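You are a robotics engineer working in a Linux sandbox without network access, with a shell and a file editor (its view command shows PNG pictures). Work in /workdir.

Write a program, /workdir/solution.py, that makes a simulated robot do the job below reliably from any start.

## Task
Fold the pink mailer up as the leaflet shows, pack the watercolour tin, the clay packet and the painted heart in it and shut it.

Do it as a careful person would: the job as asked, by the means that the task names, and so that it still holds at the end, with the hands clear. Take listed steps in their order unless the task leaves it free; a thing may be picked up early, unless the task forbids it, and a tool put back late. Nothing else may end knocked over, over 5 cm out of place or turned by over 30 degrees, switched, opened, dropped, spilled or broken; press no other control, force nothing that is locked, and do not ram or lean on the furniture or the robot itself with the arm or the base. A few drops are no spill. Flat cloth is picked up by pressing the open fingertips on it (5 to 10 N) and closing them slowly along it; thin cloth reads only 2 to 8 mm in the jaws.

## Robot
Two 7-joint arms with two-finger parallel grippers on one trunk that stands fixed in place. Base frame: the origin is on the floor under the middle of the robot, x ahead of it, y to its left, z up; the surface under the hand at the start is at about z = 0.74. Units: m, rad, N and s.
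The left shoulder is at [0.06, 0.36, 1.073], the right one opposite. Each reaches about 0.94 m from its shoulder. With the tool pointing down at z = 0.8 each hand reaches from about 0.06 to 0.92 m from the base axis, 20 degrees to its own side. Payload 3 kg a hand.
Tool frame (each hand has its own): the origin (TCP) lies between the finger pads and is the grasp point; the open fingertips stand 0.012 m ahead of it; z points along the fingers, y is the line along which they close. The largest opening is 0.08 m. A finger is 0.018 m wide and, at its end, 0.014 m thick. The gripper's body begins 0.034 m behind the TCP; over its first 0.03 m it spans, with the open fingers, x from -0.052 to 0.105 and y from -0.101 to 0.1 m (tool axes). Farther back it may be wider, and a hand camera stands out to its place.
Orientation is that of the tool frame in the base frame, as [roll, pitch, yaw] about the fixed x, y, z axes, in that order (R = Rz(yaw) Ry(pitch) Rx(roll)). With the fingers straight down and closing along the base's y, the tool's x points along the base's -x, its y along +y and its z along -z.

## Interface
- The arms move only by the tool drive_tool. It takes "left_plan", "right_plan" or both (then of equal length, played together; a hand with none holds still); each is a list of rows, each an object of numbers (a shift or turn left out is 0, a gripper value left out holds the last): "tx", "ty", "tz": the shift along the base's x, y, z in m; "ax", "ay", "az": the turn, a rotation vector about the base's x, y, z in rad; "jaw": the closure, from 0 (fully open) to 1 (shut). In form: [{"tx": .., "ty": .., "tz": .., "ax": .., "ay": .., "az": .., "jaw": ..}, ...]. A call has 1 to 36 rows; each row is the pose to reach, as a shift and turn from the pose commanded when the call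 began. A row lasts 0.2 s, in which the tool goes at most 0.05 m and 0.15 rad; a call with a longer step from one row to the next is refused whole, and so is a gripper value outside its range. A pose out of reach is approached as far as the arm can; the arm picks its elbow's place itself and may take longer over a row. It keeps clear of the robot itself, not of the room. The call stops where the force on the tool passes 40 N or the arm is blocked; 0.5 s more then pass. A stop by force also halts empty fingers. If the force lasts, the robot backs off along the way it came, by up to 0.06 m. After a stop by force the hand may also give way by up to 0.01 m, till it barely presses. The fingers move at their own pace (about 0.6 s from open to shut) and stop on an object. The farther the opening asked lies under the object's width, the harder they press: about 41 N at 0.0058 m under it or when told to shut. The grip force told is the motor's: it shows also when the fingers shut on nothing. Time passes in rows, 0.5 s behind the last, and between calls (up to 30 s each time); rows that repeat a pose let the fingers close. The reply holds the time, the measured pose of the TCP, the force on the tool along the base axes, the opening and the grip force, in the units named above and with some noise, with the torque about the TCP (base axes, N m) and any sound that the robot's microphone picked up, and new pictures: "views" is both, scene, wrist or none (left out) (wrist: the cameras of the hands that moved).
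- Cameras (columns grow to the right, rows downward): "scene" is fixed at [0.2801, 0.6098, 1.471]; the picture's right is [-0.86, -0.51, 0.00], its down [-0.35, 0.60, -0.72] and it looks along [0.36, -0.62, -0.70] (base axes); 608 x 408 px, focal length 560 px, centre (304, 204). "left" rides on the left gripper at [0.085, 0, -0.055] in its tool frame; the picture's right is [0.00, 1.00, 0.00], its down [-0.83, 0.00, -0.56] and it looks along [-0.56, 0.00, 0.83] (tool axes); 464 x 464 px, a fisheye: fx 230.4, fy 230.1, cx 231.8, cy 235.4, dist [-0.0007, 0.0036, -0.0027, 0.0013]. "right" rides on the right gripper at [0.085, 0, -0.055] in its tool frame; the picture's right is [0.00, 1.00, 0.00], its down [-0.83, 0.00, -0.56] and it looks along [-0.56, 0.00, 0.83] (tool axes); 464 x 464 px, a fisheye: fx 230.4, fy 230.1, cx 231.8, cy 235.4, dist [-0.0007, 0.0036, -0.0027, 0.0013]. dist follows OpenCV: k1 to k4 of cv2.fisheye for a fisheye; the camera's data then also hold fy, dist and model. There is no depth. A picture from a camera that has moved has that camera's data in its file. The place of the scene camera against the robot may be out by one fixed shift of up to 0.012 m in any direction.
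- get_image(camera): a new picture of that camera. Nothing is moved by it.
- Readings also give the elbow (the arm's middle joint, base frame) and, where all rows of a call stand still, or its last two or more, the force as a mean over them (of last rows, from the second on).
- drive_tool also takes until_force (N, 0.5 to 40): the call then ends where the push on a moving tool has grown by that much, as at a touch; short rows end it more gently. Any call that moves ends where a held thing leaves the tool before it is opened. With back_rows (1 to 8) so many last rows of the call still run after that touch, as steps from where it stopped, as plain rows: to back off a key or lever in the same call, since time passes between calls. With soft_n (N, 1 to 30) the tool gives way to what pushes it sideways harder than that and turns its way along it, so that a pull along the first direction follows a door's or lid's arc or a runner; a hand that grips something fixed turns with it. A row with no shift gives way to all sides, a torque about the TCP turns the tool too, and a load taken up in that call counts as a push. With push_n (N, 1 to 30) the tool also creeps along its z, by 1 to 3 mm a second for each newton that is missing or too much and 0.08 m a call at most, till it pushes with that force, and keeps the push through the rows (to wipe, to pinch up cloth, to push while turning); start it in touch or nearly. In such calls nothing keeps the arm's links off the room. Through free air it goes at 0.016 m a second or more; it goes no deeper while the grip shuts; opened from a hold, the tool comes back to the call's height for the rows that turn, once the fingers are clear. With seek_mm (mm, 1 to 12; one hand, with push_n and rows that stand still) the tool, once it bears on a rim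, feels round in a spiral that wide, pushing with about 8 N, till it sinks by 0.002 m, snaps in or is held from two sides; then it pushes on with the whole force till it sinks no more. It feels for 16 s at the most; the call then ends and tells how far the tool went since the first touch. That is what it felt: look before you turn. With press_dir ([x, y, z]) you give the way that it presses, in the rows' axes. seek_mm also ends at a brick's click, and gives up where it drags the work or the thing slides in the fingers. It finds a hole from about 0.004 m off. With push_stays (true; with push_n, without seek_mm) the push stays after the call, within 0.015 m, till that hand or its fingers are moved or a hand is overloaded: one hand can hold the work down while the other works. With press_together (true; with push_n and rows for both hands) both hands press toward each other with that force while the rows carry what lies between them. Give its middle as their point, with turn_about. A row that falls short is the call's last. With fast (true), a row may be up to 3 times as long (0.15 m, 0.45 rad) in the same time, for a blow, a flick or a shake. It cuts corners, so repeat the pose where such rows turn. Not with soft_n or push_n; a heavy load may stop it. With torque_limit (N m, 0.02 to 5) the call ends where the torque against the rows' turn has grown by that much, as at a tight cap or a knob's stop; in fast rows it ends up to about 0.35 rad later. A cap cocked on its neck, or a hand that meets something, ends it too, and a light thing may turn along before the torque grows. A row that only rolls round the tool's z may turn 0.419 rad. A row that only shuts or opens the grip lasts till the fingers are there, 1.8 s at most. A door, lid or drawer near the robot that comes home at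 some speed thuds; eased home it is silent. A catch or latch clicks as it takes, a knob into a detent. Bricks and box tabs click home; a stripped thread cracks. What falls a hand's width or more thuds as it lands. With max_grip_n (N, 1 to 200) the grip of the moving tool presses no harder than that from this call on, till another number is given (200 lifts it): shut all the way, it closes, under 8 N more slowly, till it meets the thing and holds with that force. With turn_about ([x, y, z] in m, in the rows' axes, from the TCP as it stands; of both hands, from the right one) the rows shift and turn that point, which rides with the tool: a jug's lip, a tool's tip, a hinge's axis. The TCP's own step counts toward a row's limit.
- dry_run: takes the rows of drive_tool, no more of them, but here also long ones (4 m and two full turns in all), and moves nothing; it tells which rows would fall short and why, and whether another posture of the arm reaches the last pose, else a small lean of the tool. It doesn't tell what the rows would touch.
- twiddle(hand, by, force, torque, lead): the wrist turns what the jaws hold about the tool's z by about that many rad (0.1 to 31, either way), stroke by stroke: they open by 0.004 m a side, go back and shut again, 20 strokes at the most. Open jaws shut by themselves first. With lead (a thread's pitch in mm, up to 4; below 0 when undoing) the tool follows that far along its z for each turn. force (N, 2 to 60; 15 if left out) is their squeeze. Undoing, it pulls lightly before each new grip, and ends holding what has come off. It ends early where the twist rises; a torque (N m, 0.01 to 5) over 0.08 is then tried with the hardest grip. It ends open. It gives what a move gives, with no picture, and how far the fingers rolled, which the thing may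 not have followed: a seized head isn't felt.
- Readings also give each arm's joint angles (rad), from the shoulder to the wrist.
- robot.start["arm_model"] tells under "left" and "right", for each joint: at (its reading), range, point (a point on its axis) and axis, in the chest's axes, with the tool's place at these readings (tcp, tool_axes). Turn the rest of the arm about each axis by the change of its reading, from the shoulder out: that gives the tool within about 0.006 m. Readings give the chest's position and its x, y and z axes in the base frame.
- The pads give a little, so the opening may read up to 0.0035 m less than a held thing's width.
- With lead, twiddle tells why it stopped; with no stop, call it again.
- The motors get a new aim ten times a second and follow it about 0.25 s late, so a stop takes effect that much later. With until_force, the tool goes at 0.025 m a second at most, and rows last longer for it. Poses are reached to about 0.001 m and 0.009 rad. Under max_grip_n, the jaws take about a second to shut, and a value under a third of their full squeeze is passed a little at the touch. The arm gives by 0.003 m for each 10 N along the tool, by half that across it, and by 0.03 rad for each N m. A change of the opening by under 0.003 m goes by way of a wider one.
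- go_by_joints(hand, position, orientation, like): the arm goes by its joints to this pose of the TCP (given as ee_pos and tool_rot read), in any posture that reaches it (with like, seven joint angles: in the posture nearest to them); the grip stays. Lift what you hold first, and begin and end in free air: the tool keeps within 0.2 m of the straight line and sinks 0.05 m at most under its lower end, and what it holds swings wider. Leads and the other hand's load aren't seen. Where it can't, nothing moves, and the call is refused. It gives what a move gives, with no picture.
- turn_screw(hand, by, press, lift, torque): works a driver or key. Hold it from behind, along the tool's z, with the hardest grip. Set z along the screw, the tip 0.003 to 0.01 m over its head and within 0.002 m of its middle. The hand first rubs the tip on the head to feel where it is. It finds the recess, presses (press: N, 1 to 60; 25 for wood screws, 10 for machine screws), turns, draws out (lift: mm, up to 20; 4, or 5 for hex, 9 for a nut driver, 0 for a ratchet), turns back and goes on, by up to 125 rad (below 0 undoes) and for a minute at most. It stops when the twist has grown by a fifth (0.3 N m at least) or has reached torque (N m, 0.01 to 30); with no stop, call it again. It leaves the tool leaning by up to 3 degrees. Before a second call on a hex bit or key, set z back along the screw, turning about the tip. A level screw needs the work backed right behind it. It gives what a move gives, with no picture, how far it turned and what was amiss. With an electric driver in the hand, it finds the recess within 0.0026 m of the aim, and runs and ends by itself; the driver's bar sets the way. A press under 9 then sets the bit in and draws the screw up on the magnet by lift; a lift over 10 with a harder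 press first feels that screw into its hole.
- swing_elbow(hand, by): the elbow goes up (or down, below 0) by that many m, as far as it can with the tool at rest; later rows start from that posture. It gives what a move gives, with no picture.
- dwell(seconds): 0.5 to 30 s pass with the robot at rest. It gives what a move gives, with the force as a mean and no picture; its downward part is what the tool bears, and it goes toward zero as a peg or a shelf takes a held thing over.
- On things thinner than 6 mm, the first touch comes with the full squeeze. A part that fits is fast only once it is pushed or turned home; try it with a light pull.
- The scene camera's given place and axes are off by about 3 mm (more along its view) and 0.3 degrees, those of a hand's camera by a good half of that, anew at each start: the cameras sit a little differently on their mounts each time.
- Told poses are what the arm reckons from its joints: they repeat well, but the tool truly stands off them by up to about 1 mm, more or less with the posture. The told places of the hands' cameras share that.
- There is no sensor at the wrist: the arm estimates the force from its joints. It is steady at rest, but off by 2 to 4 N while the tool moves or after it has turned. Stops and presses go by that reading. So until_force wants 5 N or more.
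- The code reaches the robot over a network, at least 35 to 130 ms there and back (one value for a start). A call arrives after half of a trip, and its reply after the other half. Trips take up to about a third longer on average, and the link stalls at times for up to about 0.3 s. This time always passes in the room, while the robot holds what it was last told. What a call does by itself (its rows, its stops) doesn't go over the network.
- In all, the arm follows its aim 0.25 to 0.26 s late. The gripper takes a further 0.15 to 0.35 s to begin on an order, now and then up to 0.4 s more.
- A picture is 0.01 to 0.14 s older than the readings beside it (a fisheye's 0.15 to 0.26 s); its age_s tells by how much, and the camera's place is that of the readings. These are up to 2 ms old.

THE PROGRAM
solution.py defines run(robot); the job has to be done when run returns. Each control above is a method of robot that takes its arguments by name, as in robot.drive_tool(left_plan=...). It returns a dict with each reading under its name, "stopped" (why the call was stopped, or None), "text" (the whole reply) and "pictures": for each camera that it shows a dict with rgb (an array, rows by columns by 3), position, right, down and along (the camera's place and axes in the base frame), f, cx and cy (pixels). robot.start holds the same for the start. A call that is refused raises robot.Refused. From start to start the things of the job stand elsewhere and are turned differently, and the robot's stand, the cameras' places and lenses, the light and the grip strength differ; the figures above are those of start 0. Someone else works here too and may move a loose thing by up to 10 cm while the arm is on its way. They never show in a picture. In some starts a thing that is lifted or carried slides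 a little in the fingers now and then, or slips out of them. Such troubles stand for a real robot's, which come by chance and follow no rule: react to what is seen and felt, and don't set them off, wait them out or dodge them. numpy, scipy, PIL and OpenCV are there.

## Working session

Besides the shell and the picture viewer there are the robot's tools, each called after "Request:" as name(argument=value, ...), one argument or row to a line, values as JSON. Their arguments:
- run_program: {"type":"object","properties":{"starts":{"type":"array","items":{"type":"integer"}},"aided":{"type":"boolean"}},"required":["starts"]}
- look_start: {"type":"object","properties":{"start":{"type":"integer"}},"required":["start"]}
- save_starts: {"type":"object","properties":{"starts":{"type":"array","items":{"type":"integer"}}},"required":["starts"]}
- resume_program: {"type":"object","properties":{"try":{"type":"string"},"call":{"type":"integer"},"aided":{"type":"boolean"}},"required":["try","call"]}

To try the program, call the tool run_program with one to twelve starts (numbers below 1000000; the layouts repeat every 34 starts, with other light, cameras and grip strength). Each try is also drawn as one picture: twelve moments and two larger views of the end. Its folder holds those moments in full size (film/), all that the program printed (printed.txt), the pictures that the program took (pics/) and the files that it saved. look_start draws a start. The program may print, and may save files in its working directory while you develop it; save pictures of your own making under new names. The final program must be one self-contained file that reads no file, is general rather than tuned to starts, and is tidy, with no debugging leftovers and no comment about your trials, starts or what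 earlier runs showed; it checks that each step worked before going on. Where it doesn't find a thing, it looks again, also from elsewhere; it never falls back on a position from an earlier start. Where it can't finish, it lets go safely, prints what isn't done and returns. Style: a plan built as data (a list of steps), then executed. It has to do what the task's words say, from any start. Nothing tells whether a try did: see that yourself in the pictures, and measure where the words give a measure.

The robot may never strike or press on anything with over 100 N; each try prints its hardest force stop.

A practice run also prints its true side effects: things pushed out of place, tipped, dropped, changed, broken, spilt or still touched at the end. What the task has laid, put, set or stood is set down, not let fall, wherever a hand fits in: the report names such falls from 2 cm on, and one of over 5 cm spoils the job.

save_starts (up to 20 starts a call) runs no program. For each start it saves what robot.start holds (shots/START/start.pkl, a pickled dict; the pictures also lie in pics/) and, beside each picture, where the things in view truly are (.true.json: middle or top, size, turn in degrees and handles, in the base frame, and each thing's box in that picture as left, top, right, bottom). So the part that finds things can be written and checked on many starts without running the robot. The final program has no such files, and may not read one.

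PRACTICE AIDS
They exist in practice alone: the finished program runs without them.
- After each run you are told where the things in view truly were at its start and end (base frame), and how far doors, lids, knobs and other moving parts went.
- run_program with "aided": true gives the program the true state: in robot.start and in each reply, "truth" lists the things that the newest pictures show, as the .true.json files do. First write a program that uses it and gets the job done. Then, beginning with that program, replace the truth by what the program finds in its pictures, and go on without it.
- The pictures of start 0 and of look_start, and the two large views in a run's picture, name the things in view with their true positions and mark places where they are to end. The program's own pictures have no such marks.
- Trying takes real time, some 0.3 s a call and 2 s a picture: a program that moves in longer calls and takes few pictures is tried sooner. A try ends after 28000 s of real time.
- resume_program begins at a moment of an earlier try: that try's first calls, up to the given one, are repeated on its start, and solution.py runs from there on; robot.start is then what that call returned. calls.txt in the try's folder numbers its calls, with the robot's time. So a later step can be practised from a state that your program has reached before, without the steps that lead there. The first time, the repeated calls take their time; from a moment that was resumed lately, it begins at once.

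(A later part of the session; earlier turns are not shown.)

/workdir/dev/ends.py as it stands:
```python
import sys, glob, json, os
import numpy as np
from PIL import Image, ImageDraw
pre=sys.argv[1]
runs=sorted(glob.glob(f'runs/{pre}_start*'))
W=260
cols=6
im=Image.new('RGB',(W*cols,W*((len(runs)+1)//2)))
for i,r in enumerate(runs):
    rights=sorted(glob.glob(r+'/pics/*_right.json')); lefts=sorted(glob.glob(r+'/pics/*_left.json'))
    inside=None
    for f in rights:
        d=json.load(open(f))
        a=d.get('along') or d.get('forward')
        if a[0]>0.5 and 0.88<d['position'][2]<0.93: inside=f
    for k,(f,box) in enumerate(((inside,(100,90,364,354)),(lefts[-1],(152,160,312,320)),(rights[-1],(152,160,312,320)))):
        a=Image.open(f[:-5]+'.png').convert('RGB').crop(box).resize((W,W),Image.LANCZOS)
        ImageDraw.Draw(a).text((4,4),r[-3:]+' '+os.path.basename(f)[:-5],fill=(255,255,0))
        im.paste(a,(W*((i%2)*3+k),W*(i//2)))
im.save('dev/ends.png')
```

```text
truly, at the start (base frame, m): pink mailer middle [0.563, 0.075, 0.741], turned -90.0 degrees; watercolour tin middle [0.652, -0.256, 0.754], turned -87.0 degrees; pink mailer inside top [0.567, 0.075, 0.743], turned -90.0 degrees; clay packet middle [0.567, -0.254, 0.754], turned -96.0 degrees; painted heart middle [0.482, -0.253, 0.754], turned -81.0 degrees; pink mailer left outer wall middle [0.563, 0.195, 0.741], turned to -0.0 degrees (shut 90.0, open 0.0); pink mailer left back ear middle [0.647, 0.184, 0.741], turned to 0.0 degrees (shut 90.0, open 0.0); pink mailer left wall top middle [0.563, 0.23, 0.741], turned to 0.0 degrees (shut 90.0, open 0.0); pink mailer back wall middle [0.649, 0.075, 0.741], turned to -0.0 degrees (shut 90.0, open 0.0); pink mailer left inner wall middle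 [0.563, 0.264, 0.741], turned to 0.0 degrees (shut 90.0, open 0.0); pink mailer left front ear middle [0.479, 0.184, 0.741], turned to -0.0 degrees (shut 90.0, open 0.0); pink mailer front wall middle [0.478, 0.075, 0.741], turned to 0.0 degrees (shut 90.0, open 0.0); pink mailer left lid wing middle [0.733, 0.175, 0.741], turned to 0.0 degrees (shut 90.0, open 0.0); pink mailer lid middle [0.732, 0.075, 0.741], turned to -0.0 degrees (shut 90.0, open 0.0); gift board middle [0.567, -0.254, 0.743], turned -91.0 degrees; pink mailer right back ear middle [0.647, -0.034, 0.741], turned to 0.0 degrees (shut 90.0, open 0.0)
truly, at the end (base frame, m): pink mailer left wall top middle [0.477, 0.204, 0.804], turned to 90.6 degrees (shut 90.0, open 0.0); pink mailer right wall top middle [0.476, 0.034, 0.805], turned to 89.9 degrees (shut 90.0, open 0.0); pink mailer left outer wall middle [0.477, 0.208, 0.773], turned to 89.6 degrees (shut 90.0, open 0.0); pink mailer right outer wall middle [0.476, 0.03, 0.773], turned to 89.6 degrees (shut 90.0, open 0.0); pink mailer left inner wall middle [0.477, 0.2, 0.773], turned to 88.7 degrees (shut 90.0, open 0.0); pink mailer right inner wall middle [0.476, 0.038, 0.774], turned to 89.4 degrees (shut 90.0, open 0.0); gift board middle [0.567, -0.254, 0.743], turned -91.0 degrees; pink mailer lid middle [0.477, 0.119, 0.802], turned to 91.3 degrees (shut 90.0, open 0.0); pink mailer front wall middle [0.421, 0.119, 0.773], turned to 87.0 degrees (shut 90.0, open 0.0); pink mailer tuck flap middle [0.425, 0.119, 0.772], turned to 88.2 degrees (shut 90.0, open 0.0); yellow napkin middle [0.808, 0.481, 0.764], its own corners [[0.841, 0.467, 0.744], [0.88, 0.404, 0.751], [0.726, 0.531, 0.741], [0.82, 0.546, 0.74]], 21% lying open
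truly, parts that move: pink mailer left outer wall turns from 90 (shut) to 0 (open) degrees: -0 at the start, -0.1 to 90.4 on the way, 89.6 at the end; pink mailer left back ear turns from 90 (shut) to 0 (open) degrees: 0 at the start, -1.4 to 133.1 on the way, 89.5 at the end; pink mailer left wall top turns from 90 (shut) to 0 (open) degrees: 0 at the start, -0.6 to 99.2 on the way, 90.6 at the end; pink mailer back wall turns from 90 (shut) to 0 (open) degrees: -0 at the start, -0 to 91.2 on the way, 91.2 at the end; pink mailer left inner wall turns from 90 (shut) to 0 (open) degrees: 0 at the start, 0 to 106 on the way, 88.7 at the end; pink mailer left front ear turns from 90 (shut) to 0 (open) degrees: -0 at the start, -6.8 to 136.3 on the way, 89.4 at the end; pink mailer front wall turns from 90 (shut) to 0 (open) degrees: 0 at the start, 0 to 139.8 on the way, 87 at the end; pink mailer left lid wing turns from 90 (shut) to 0 (open) degrees: 0 at the start, -0.2 to 132.2 on the way, 89 at the end
The mailer is folded, packed and shut.

start 209: the program ran to its end; ended at 677 s after 331 calls; force stops 1, the hardest at 40 N; side effects: none; picture: runs/077_start209/film.png
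truly, at the start (base frame, m): pink mailer middle [0.608, 0.107, 0.741], turned -88.0 degrees; watercolour tin middle [0.735, -0.303, 0.754], turned -81.0 degrees; pink mailer inside top [0.612, 0.107, 0.743], turned -88.0 degrees; clay packet middle [0.65, -0.31, 0.754], turned -90.0 degrees; painted heart middle [0.565, -0.317, 0.754], turned -75.0 degrees; pink mailer back wall middle [0.694, 0.109, 0.741], turned to -0.0 degrees (shut 90.0, open 0.0); gift board middle [0.65, -0.31, 0.743], turned -85.0 degrees; pink mailer lid middle [0.778, 0.112, 0.741], turned to -0.0 degrees (shut 90.0, open 0.0); pink mailer left back ear middle [0.689, 0.218, 0.741], turned to 0.0 degrees (shut 90.0, open 0.0); pink mailer right back ear middle [0.696, 0.001, 0.741], turned to 0.0 degrees (shut 90.0, open 0.0); pink mailer left outer wall middle [0.605, 0.227, 0.741], turned to -0.0 degrees (shut 90.0, open 0.0); pink mailer right outer wall middle [0.612, -0.013, 0.741], turned to -0.0 degrees (shut 90.0, open 0.0); pink mailer front wall middle [0.523, 0.104, 0.741], turned to 0.0 degrees (shut 90.0, open 0.0); pink mailer left lid wing middle [0.775, 0.212, 0.741], turned to 0.0 degrees (shut 90.0, open 0.0); pink mailer right lid wing middle [0.781, 0.012, 0.741], turned to 0.0 degrees (shut 90.0, open 0.0); pink mailer left wall top middle [0.604, 0.262, 0.741], turned to 0.0 degrees (shut 90.0, open 0.0)
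truly, at the end (base frame, m): pink mailer middle [0.558, 0.111, 0.741], turned -90.0 degrees; pink mailer right wall top middle [0.559, 0.026, 0.805], turned to 88.5 degrees (shut 90.0, open 0.0); pink mailer left wall top middle [0.558, 0.196, 0.805], turned to 89.7 degrees (shut 90.0, open 0.0); pink mailer right outer wall middle [0.559, 0.022, 0.773], turned to 89.6 degrees (shut 90.0, open 0.0); pink mailer left outer wall middle [0.558, 0.2, 0.773], turned to 89.6 degrees (shut 90.0, open 0.0); pink mailer right inner wall middle [0.559, 0.03, 0.774], turned to 90.8 degrees (shut 90.0, open 0.0); pink mailer left inner wall middle [0.558, 0.192, 0.774], turned to 89.7 degrees (shut 90.0, open 0.0); pink mailer lid middle [0.559, 0.111, 0.802], turned to 91.3 degrees (shut 90.0, open 0.0); pink mailer front wall middle [0.503, 0.111, 0.773], turned to 87.0 degrees (shut 90.0, open 0.0); gift board middle [0.65, -0.31, 0.743], turned -85.0 degrees; yellow napkin middle [0.908, 0.481, 0.764], its own corners [[0.941, 0.467, 0.744], [0.98, 0.404, 0.751], [0.826, 0.531, 0.741], [0.92, 0.546, 0.74]], 21% lying open
truly, parts that move: pink mailer back wall turns from 90 (shut) to 0 (open) degrees: -0 at the start, -0 to 91.2 on the way, 91.2 at the end; pink mailer lid turns from 90 (shut) to 0 (open) degrees: -0 at the start, -3.2 to 91.3 on the way, 91.3 at the end; pink mailer left back ear turns from 90 (shut) to 0 (open) degrees: 0 at the start, -1.3 to 134.2 on the way, 89.5 at the end; pink mailer right back ear turns from 90 (shut) to 0 (open) degrees: 0 at the start, -1.3 to 131.8 on the way, 89.5 at the end; pink mailer left outer wall turns from 90 (shut) to 0 (open) degrees: -0 at the start, -0.1 to 90.4 on the way, 89.6 at the end; pink mailer right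 outer wall turns from 90 (shut) to 0 (open) degrees: -0 at the start, -0.1 to 90.6 on the way, 89.6 at the end; pink mailer front wall turns from 90 (shut) to 0 (open) degrees: 0 at the start, 0 to 139.6 on the way, 87 at the end; pink mailer left lid wing turns from 90 (shut) to 0 (open) degrees: 0 at the start, 0 to 132 on the way, 89 at the end
Trouble while trying to fold and lock the right wall: stopped in row 2 (left hand): the force on the tool passed its limit at 40 N (the readings are from after the stop); the commanded pose is now the measured one
The mailer is folded, packed and shut.

start 210: the program ran to its end; ended at 677 s after 341 calls; force stops 0; side effects: none; picture: runs/077_start210/film.png
truly, at the start (base frame, m): pink mailer middle [0.622, 0.159, 0.741], turned -83.0 degrees; watercolour tin middle [0.736, -0.222, 0.754], turned -90.0 degrees; pink mailer inside top [0.626, 0.159, 0.743], turned -83.0 degrees; clay packet middle [0.651, -0.216, 0.754], turned -99.0 degrees; painted heart middle [0.565, -0.21, 0.754], turned -84.0 degrees; pink mailer left front ear middle [0.524, 0.256, 0.741], turned to -0.0 degrees (shut 90.0, open 0.0); pink mailer front wall middle [0.537, 0.148, 0.741], turned to 0.0 degrees (shut 90.0, open 0.0); pink mailer left outer wall middle [0.606, 0.278, 0.741], turned to -0.0 degrees (shut 90.0, open 0.0); pink mailer left wall top middle [0.602, 0.312, 0.741], turned to 0.0 degrees (shut 90.0, open 0.0); gift board middle [0.651, -0.216, 0.743], turned -94.0 degrees; pink mailer left inner wall middle [0.597, 0.346, 0.741], turned to 0.0 degrees (shut 90.0, open 0.0); pink mailer right front ear middle [0.552, 0.04, 0.741], turned to -0.0 degrees (shut 90.0, open 0.0); pink mailer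 left back ear middle [0.691, 0.277, 0.741], turned to 0.0 degrees (shut 90.0, open 0.0); pink mailer back wall middle [0.707, 0.17, 0.741], turned to -0.0 degrees (shut 90.0, open 0.0); pink mailer right outer wall middle [0.637, 0.04, 0.741], turned to -0.0 degrees (shut 90.0, open 0.0); pink mailer right inner wall middle [0.646, -0.029, 0.741], turned to 0.0 degrees (shut 90.0, open 0.0)
truly, at the end (base frame, m): pink mailer right wall top middle [0.554, 0.056, 0.805], turned to 89.0 degrees (shut 90.0, open 0.0); pink mailer left wall top middle [0.552, 0.226, 0.805], turned to 89.9 degrees (shut 90.0, open 0.0); pink mailer right outer wall middle [0.554, 0.052, 0.773], turned to 89.6 degrees (shut 90.0, open 0.0); pink mailer left outer wall middle [0.552, 0.229, 0.773], turned to 89.6 degrees (shut 90.0, open 0.0); pink mailer right inner wall middle [0.554, 0.059, 0.774], turned to 90.4 degrees (shut 90.0, open 0.0); pink mailer left inner wall middle [0.552, 0.222, 0.774], turned to 89.5 degrees (shut 90.0, open 0.0); gift board middle [0.651, -0.216, 0.743], turned -94.0 degrees; pink mailer lid middle [0.553, 0.141, 0.802], turned to 91.3 degrees (shut 90.0, open 0.0); pink mailer front wall middle [0.497, 0.14, 0.773], turned to 86.8 degrees (shut 90.0, open 0.0); yellow napkin middle [0.908, 0.531, 0.764], its own corners [[0.941, 0.517, 0.744], [0.98, 0.454, 0.751], [0.826, 0.581, 0.741], [0.92, 0.596, 0.74]], 21% lying open
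truly, parts that move: pink mailer left front ear turns from 90 (shut) to 0 (open) degrees: -0 at the start, -6.7 to 137.2 on the way, 89.4 at the end; pink mailer front wall turns from 90 (shut) to 0 (open) degrees: 0 at the start, 0 to 139.7 on the way, 86.8 at the end; pink mailer left outer wall turns from 90 (shut) to 0 (open) degrees: -0 at the start, -0.1 to 90.4 on the way, 89.6 at the end; pink mailer left wall top turns from 90 (shut) to 0 (open) degrees: 0 at the start, -0.6 to 99.2 on the way, 89.9 at the end; pink mailer left inner wall turns from 90 (shut) to 0 (open) degrees: 0 at the start, 0 to 108.4 on the way, 89.5 at the end; pink mailer right front ear turns from 90 (shut) to 0 (open) degrees: -0 at the start, -6.7 to 138.4 on the way, 89.4 at the end; pink mailer left back ear turns from 90 (shut) to 0 (open) degrees: 0 at the start, -1.4 to 132.4 on the way, 89.5 at the end; pink mailer back wall turns from 90 (shut) to 0 (open) degrees: -0 at the start, -0 to 91.2 on the way, 91.2 at the end
Trouble while trying to pack the clay packet: the clay is no longer under the hand
The mailer is folded, packed and shut.
```

```bash
cd /workdir && python dev/ends.py 077; sed -n 130,172p runs/077_start209/calls.txt | awk '{printf "%s:%s:%s ",$1,$2,substr($4,1,3)}'; echo; ls runs/077_start204/pics/*.png | xargs -n1 basename | cut -c1-5 | tail -32 | tr '\n' ' '; sed -n 262,288p src/d_steps.py
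```

```text
130:261.7:get 131:265.2:dri 132:268.9:dri 133:271.1:dri 134:272.1:dri 135:273.7:dwe 136:277.7:dri 137:281.3:dri 138:287.0:dri 139:288.1:dwe 140:288.2:get 141:288.3:get 142:292.3:dri 143:295.5:dri 144:297.2:dri 145:300.4:dri 146:301.6:dri 147:303.0:dri 148:305.8:dri 149:310.5:dri 150:313.7:dri 151:316.1:dri 152:317.1:dri 153:319.6:dri 154:322.2:dri 155:326.0:dri 156:328.9:dri 157:330.0:dri 158:331.7:dri 159:334.4:dri 160:336.9:dri 161:338.5:dri 162:340.1:dri 163:344.9:dri 164:346.3:dri 165:348.9:dri 166:352.1:dri 167:355.5:dri 168:356.7:go_ 169:358.4:go_ 170:359.5:dwe 171:359.6:get 172:359.7:get 
241_r 248_r 254_l 255_r 258_r 261_r 268_r 277_r 282_l 283_r 286_r 289_r 302_l 303_r 307_r 311_r 314_r 317_r 324_r 332_r 337_l 338_r 349_l 350_r 361_l 362_r 374_l 375_r 383_l 384_r 395_l 396_r         return inner_finger(s, y, z, lean, (91 - y) / cosd(lean), face=0)

    def nipping(width, lean, opening):
        return pose([WALL_X, s * 89.7, 27], attitude(0, lean, 90 * s), opening, TIP + s * width / 2 * Y)

    def astride(z, opening=0):
        return pose([WALL_X, s * 84.7, z], DOWN, opening)

    arms.clicks = 0
    arms.go(side, [rolling(-10, 38, 40), rolling(0, 38, 40)]
            + [rolling(slope, 36, lean) for slope, lean in ((10, 35), (20, 30), (25, 20), (35, 15), (45, 10), (55, 5))], pace=8)
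    arms.go(side, [rolling(62, 38, 0), rolling(68, 39, 0), rolling(73, 40, 0)], pace=5)
    for _ in range(3):
        arms.go(side, [nipping(width, lean, width) for width, lean in ((19, 2), (16, 4), (13, 6))], pace=5, max_grip_n=200)
        for _ in range(4):
            arms.go(side, [nipping(10, lean, 0) for lean in (7, 7, 7, 7, 3, 0)], pace=5, may_stop=True)
            if arms.gap(side) < 10.5:
                break
        require(arms.gap(side) > 7, 'the wall is not between the fingers')
        arms.go(side, [astride(27)] * 3 + [astride(17)], pace=1.5, may_stop=True, max_grip_n=5)
        press_home(arms, side)
        if arms.clicks:
            break
        arms.go(side, astride(25), pace=3)
    arms.go(side, [astride(28, 40)] * 3, pace=20, max_grip_n=200)
    require(arms.clicks, 'the tabs did not click home')
    arms.go(side, [astride(74, 40), pose([WALL_X, s * 200, 130], DOWN)], pace=20, free=True)
```

View /workdir/dev/ends.png

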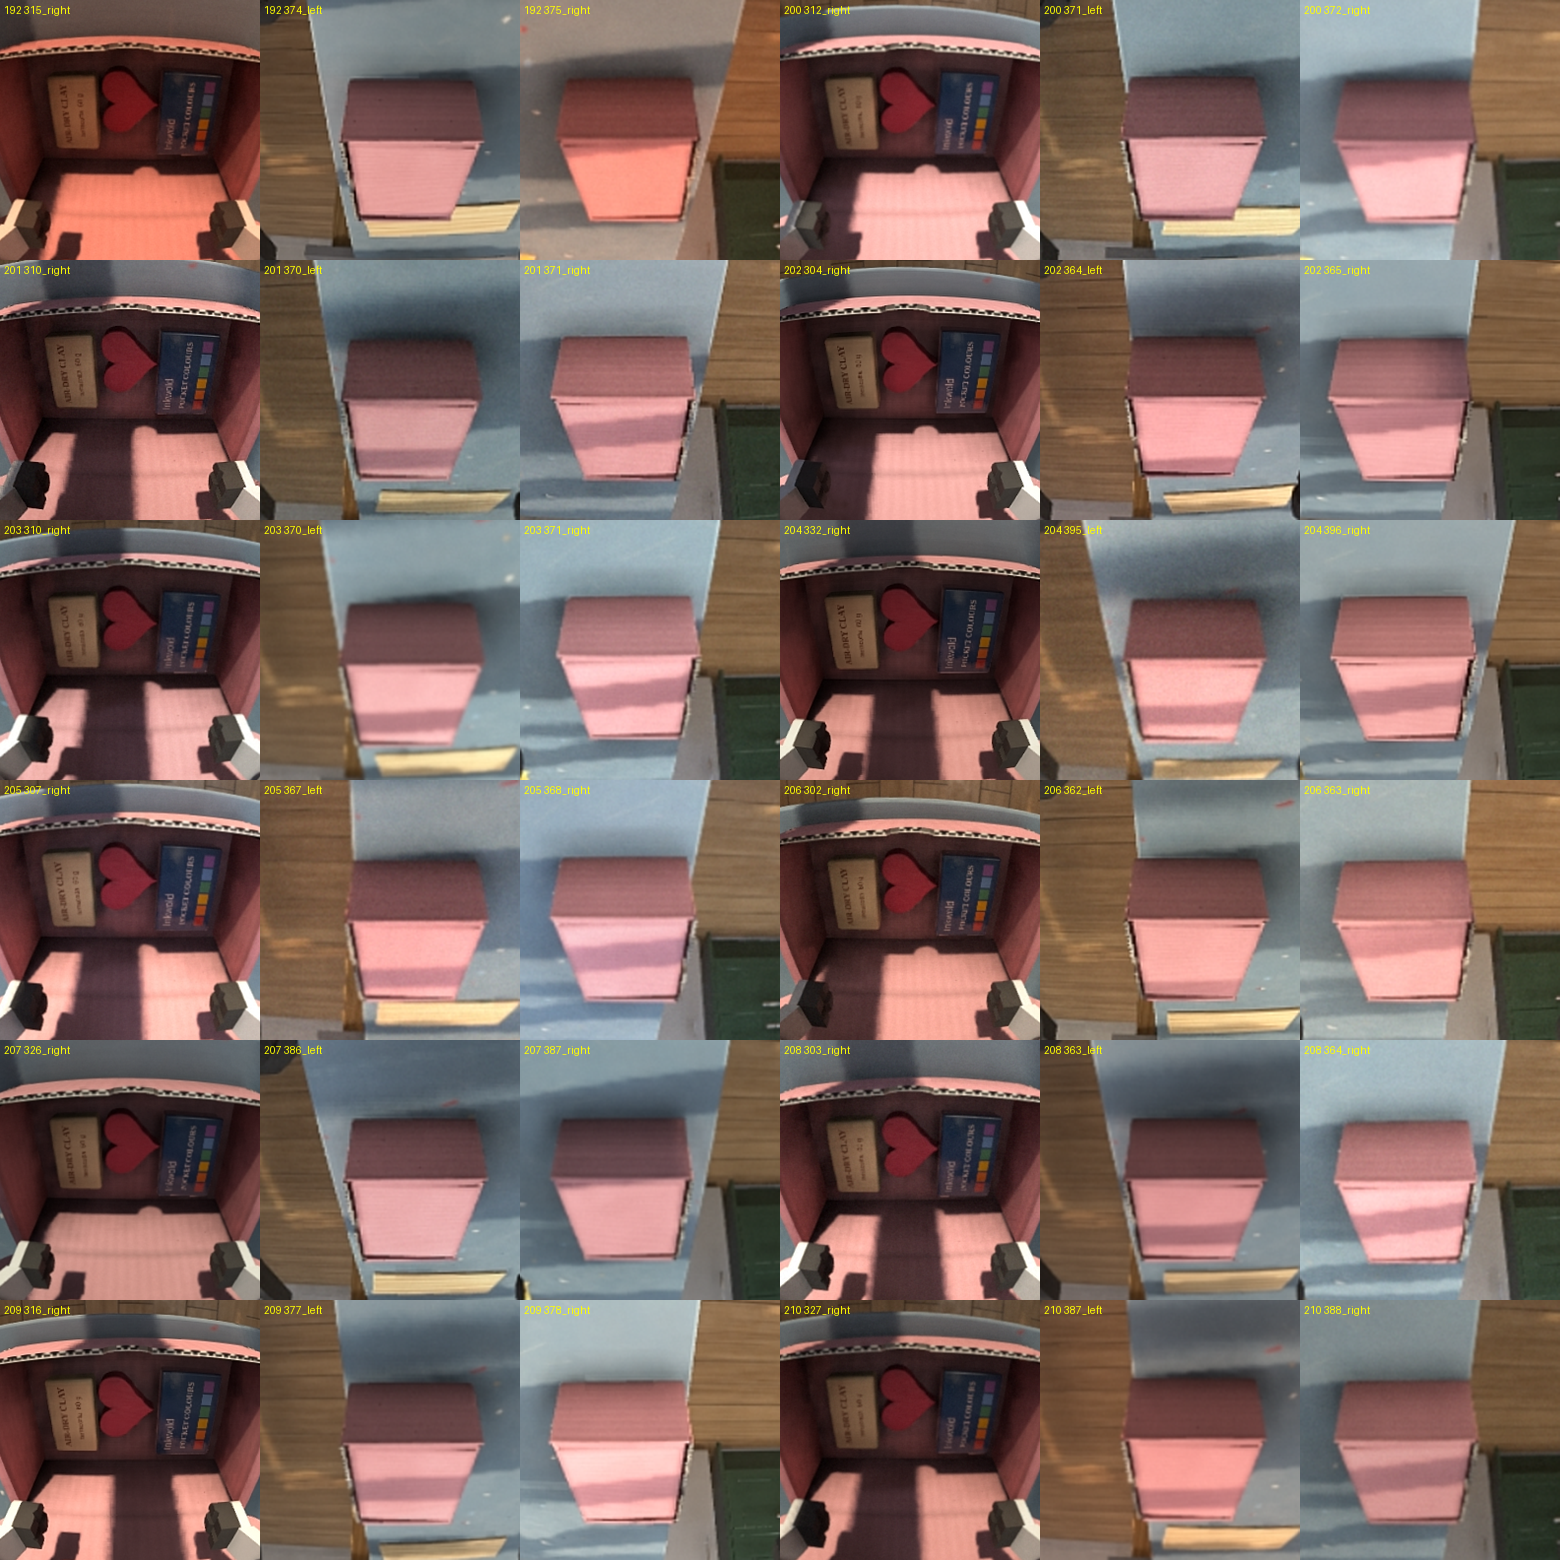

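```bash
cd /workdir && cmp solution.py dev/final_v4.py && echo SAME && wc solution.py && python -m py_compile solution.py && echo COMPILES && grep -nE "open\(|imwrite|\.save\(|pickle|truth|import |DEBUG|TODO|start [0-9]|trial" solution.py
```

```text
SAME
 1304  8502 65007 solution.py
COMPILES
6:import re
8:import cv2
9:import numpy as np
10:from scipy.spatial.transform import Rotation
1046:def move_into_open(job, name):
1112:        move_into_open(job, name)
```

```bash
cd /workdir && sed -n 1,80p solution.py && echo ...... && tail -n 90 solution.py
```

```text
"""Folds the pink mailer, packs the three gifts in it and shuts it.

Lengths are mm and angles degrees. Room coordinates are the base frame's, with z counted from the table top.
Mailer coordinates have their origin under the middle of its floor, x toward its lid and y to the left.
"""
import re

import cv2
import numpy as np
from scipy.spatial.transform import Rotation

TABLE = np.array([0.0, 0.0, 740.0])
SIDE = {'left': 1, 'right': -1}
OTHER = {'left': 'right', 'right': 'left'}


class Trouble(Exception):
    """A step did not work."""


def require(condition, complaint):
    if not condition:
        raise Trouble(complaint)


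def sind(a):
    return np.sin(np.radians(a))


def cosd(a):
    return np.cos(np.radians(a))


def turn(axis, angle):
    return cv2.Rodrigues(np.radians(angle) * np.array(axis, float))[0]


X, Y, Z = np.eye(3)


# ---------------------------------------------------------------- the mailer's shape

def blank_panels():
    """name: (parent, point on the hinge, hinge axis, outline on the flat blank)"""
    def mirrored(half):
        return half + [(x, -y) for x, y in half[::-1]]

    panels = {
        'floor': (None, (0, 0), Z, mirrored([(-54, 88), (54, 88)])),
        'front': ('floor', (-54, 0), Y, mirrored([(-106, 4), (-110, 9), (-116.5, 11), (-116.5, 85), (-54, 85)])),
        'back': ('floor', (54, 0), -Y, mirrored([(54, 85), (117, 85)])),
        'lid': ('back', (117, 0), -Y, mirrored([(117, 77), (222, 77)])),
        'tuck': ('lid', (222, 0), -Y, mirrored([(222, 71), (264, 71), (275, 66), (280, 55)])),
    }
    ear = [(56.5, 85), (56.5, 131), (60, 134.5), (99, 134.5), (113, 110), (115, 85)]
    sided = {
        'front ear': ('front', 85, [(-x, y) for x, y in ear]),
        'back ear': ('back', 85, ear),
        'wing': ('lid', 77, [(119.5, 77), (130, 100), (150, 118), (166, 130), (198, 130), (216, 77)]),
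        'outer': ('floor', 88.2, [(-54, 88.2), (54, 88.2), (54, 151.2), (-54, 151.2)]),
        'top': ('{} outer', 151.2, [(-51, 151.2), (51, 151.2), (51, 158.1), (-51, 158.1)]),
        'inner': ('{} top', 158.1, [(-51, 158.1), (51, 158.1), (48.5, 220), (-48.5, 220)]),
    }
    for side, s in SIDE.items():
        for name, (parent, hinge, outline) in sided.items():
            panels[f'{side} {name}'] = (parent.format(side), (0, s * hinge), s * X, [(x, s * y) for x, y in outline])
    return panels


def rim_points(outline, spacing=6):
    corners = np.array(outline, float)
    runs = [np.linspace(a, b, int(np.linalg.norm(b - a) / spacing) + 1, endpoint=False)
            for a, b in zip(corners, np.roll(corners, -1, 0))]
    return np.pad(np.concatenate(runs), ((0, 0), (0, 1)))


PANELS = blank_panels()
RIMS = {name: rim_points(panel[3]) for name, panel in PANELS.items()}
HALF_CARD = 1.5
MOUNT_SPREAD = {(side, i): spread for side in SIDE for i, spread in enumerate([1.5, 1.5, 2, 0.2, 0.2, 0.2])}
......
        span = on_lid(shape, slope, 53, -HALF_CARD, 0) - front
        return pose(front + span / 2 + rise * Z, attitude(90, np.degrees(np.arctan2(span[2], span[0])), 180), np.linalg.norm(span) + slack)

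    def pressing(slope, opening, lean=0):
        return pose(on_lid(shape, slope, 53, -HALF_CARD, 0), attitude(90, lean, 180), opening, TIP - opening / 2 * Y)

    arms.go('right', [roof(first, 80, 10, rise) for rise in (90, 35)], free=True)
    arms.go('right', [roof(first, 80, 10), roof(first, 80)], pace=6)
    arms.go('right', [roof(first + k, tuck) for k, tuck in ((1, 88), (2, 96), (2, 96), (3, 104), (4, 112), (4, 118))])
    arms.go('right', [roof(slope, 118) for slope in np.linspace(first + 5, 64, 10)])
    arms.go('right', [pressing(66, 52, 18), pressing(68, 52, 9), pressing(70, 52), pressing(74, 53), pressing(78, 56)]
            + [pressing(slope, 60) for slope in (82, 84, 86, 88, 90, 91, 92, 93, 94, 95, 95, 95)])
    arms.wait(20)
    proud = arms.tip('right')[2] - on_lid(shape, 90, 53, -HALF_CARD, 0)[2]
    arms.go('right', [arms.shifted('right', z * Z) for z in (5, 12, 25, 45, 110)], free=True)
    require(proud < 1.5, 'the lid does not go home')


# ---------------------------------------------------------------- the plan

def square(*names):
    return dict.fromkeys(names, (75, 90, 105))


def side_done(side):
    return {**square(*(f'{side} {part}' for part in ('outer', 'top', 'inner', 'front ear', 'back ear'))), **square('front', 'back')}


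# What is done, the function that does it and its arguments, and the hinge angles (least, usual, most) that it must leave.
PLAN = [
    ('find the blank and the gifts', survey, (), None),
    ("slide the blank to the table's edge", slide_to_edge, (), None),
    ('start the front and back creases', start_creases, (), {'back': (12, 24, 60), 'tipped': (-9, 12, 45), 'front': (25, 42, 90)}),
    ('raise the front wall', raise_front, (), {'front': (68, 82, 100), 'tipped': (-9, 12, 45)}),
    ('raise the back wall', raise_back, (), {'back': (68, 78, 100), 'tipped': (-9, 0, 9)}),
    ('fold the left ears in', fold_ears, ('left',), {'left front ear': (66, None, 105), 'left back ear': (66, None, 105)}),
    ('fold the right ears in', fold_ears, ('right',), {'right front ear': (66, None, 105), 'right back ear': (66, None, 105)}),
    ('fold and lock the right wall', fold_side, ('right',), side_done('right')),
    ('fold and lock the left wall', fold_side, ('left',), side_done('left')),
    ('bring the box within reach of both hands', bring_within_reach, (), None),
    ('pack the watercolour tin', pack, ('tin', 10, [24]), {}),
    ('pack the clay packet', pack, ('clay', 10, [-22, 4, -20, -41]), {}),
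    ('pack the painted heart', pack, ('heart', 0, [0]), {}),
    ('fold the tuck flap', fold_tuck, (), {'tuck': (66, 78, 105)}),
    ('fold the left wing', fold_wing, ('left',), {'left wing': (58, 76, 105)}),
    ('fold the right wing', fold_wing, ('right',), {'right wing': (58, 76, 105)}),
    ('lower the wings into the box', lower_lid, (), {'lid': (26, 35, 65), **square('back', 'left wing', 'right wing')}),
    ('tuck the lid in', shut_lid, (), {'lid': (82, 90, 135), 'tuck': (60, 90, 135)}),
]
ATTEMPTS = 4


def faults(job, result):
    return [f'the {name} panel stands at {job.shape[name]:.0f} degrees'
            for name, (least, _, most) in result.items() if not least <= job.shape[name] <= most]


def carry_out(job, action, arguments, result):
    action(job, *arguments)
    if result is not None:
        job.look({name: usual for name, (_, usual, _) in result.items() if usual is not None})
        require(not faults(job, result), ', '.join(faults(job, result)))


def achieve(job, aim, action, arguments, result):
    """Carries one step out; after trouble it lets go, looks afresh and, unless the step turns out done, tries again."""
    for attempt in range(ATTEMPTS):
        try:
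            if attempt and action is not survey:
                job.look({name: job.shape[name] for name in result or {}})
                if result and not faults(job, result) and action is not shut_lid:  # only touch tells that the lid is home
                    return True
            carry_out(job, action, arguments, result)
            return True
        except (Trouble, job.arms.robot.Refused) as trouble:
            print(f'Trouble while trying to {aim}: {trouble}')
            job.let_go()
    return False


def execute(job, plan):
    for index, step in enumerate(plan):
        if not achieve(job, *step):
            print('Not done:', '; '.join(aim for aim, *_ in plan[index:]))
            return
    print('The mailer is folded, packed and shut.')


def run(robot):
    execute(Job(robot), PLAN)
```

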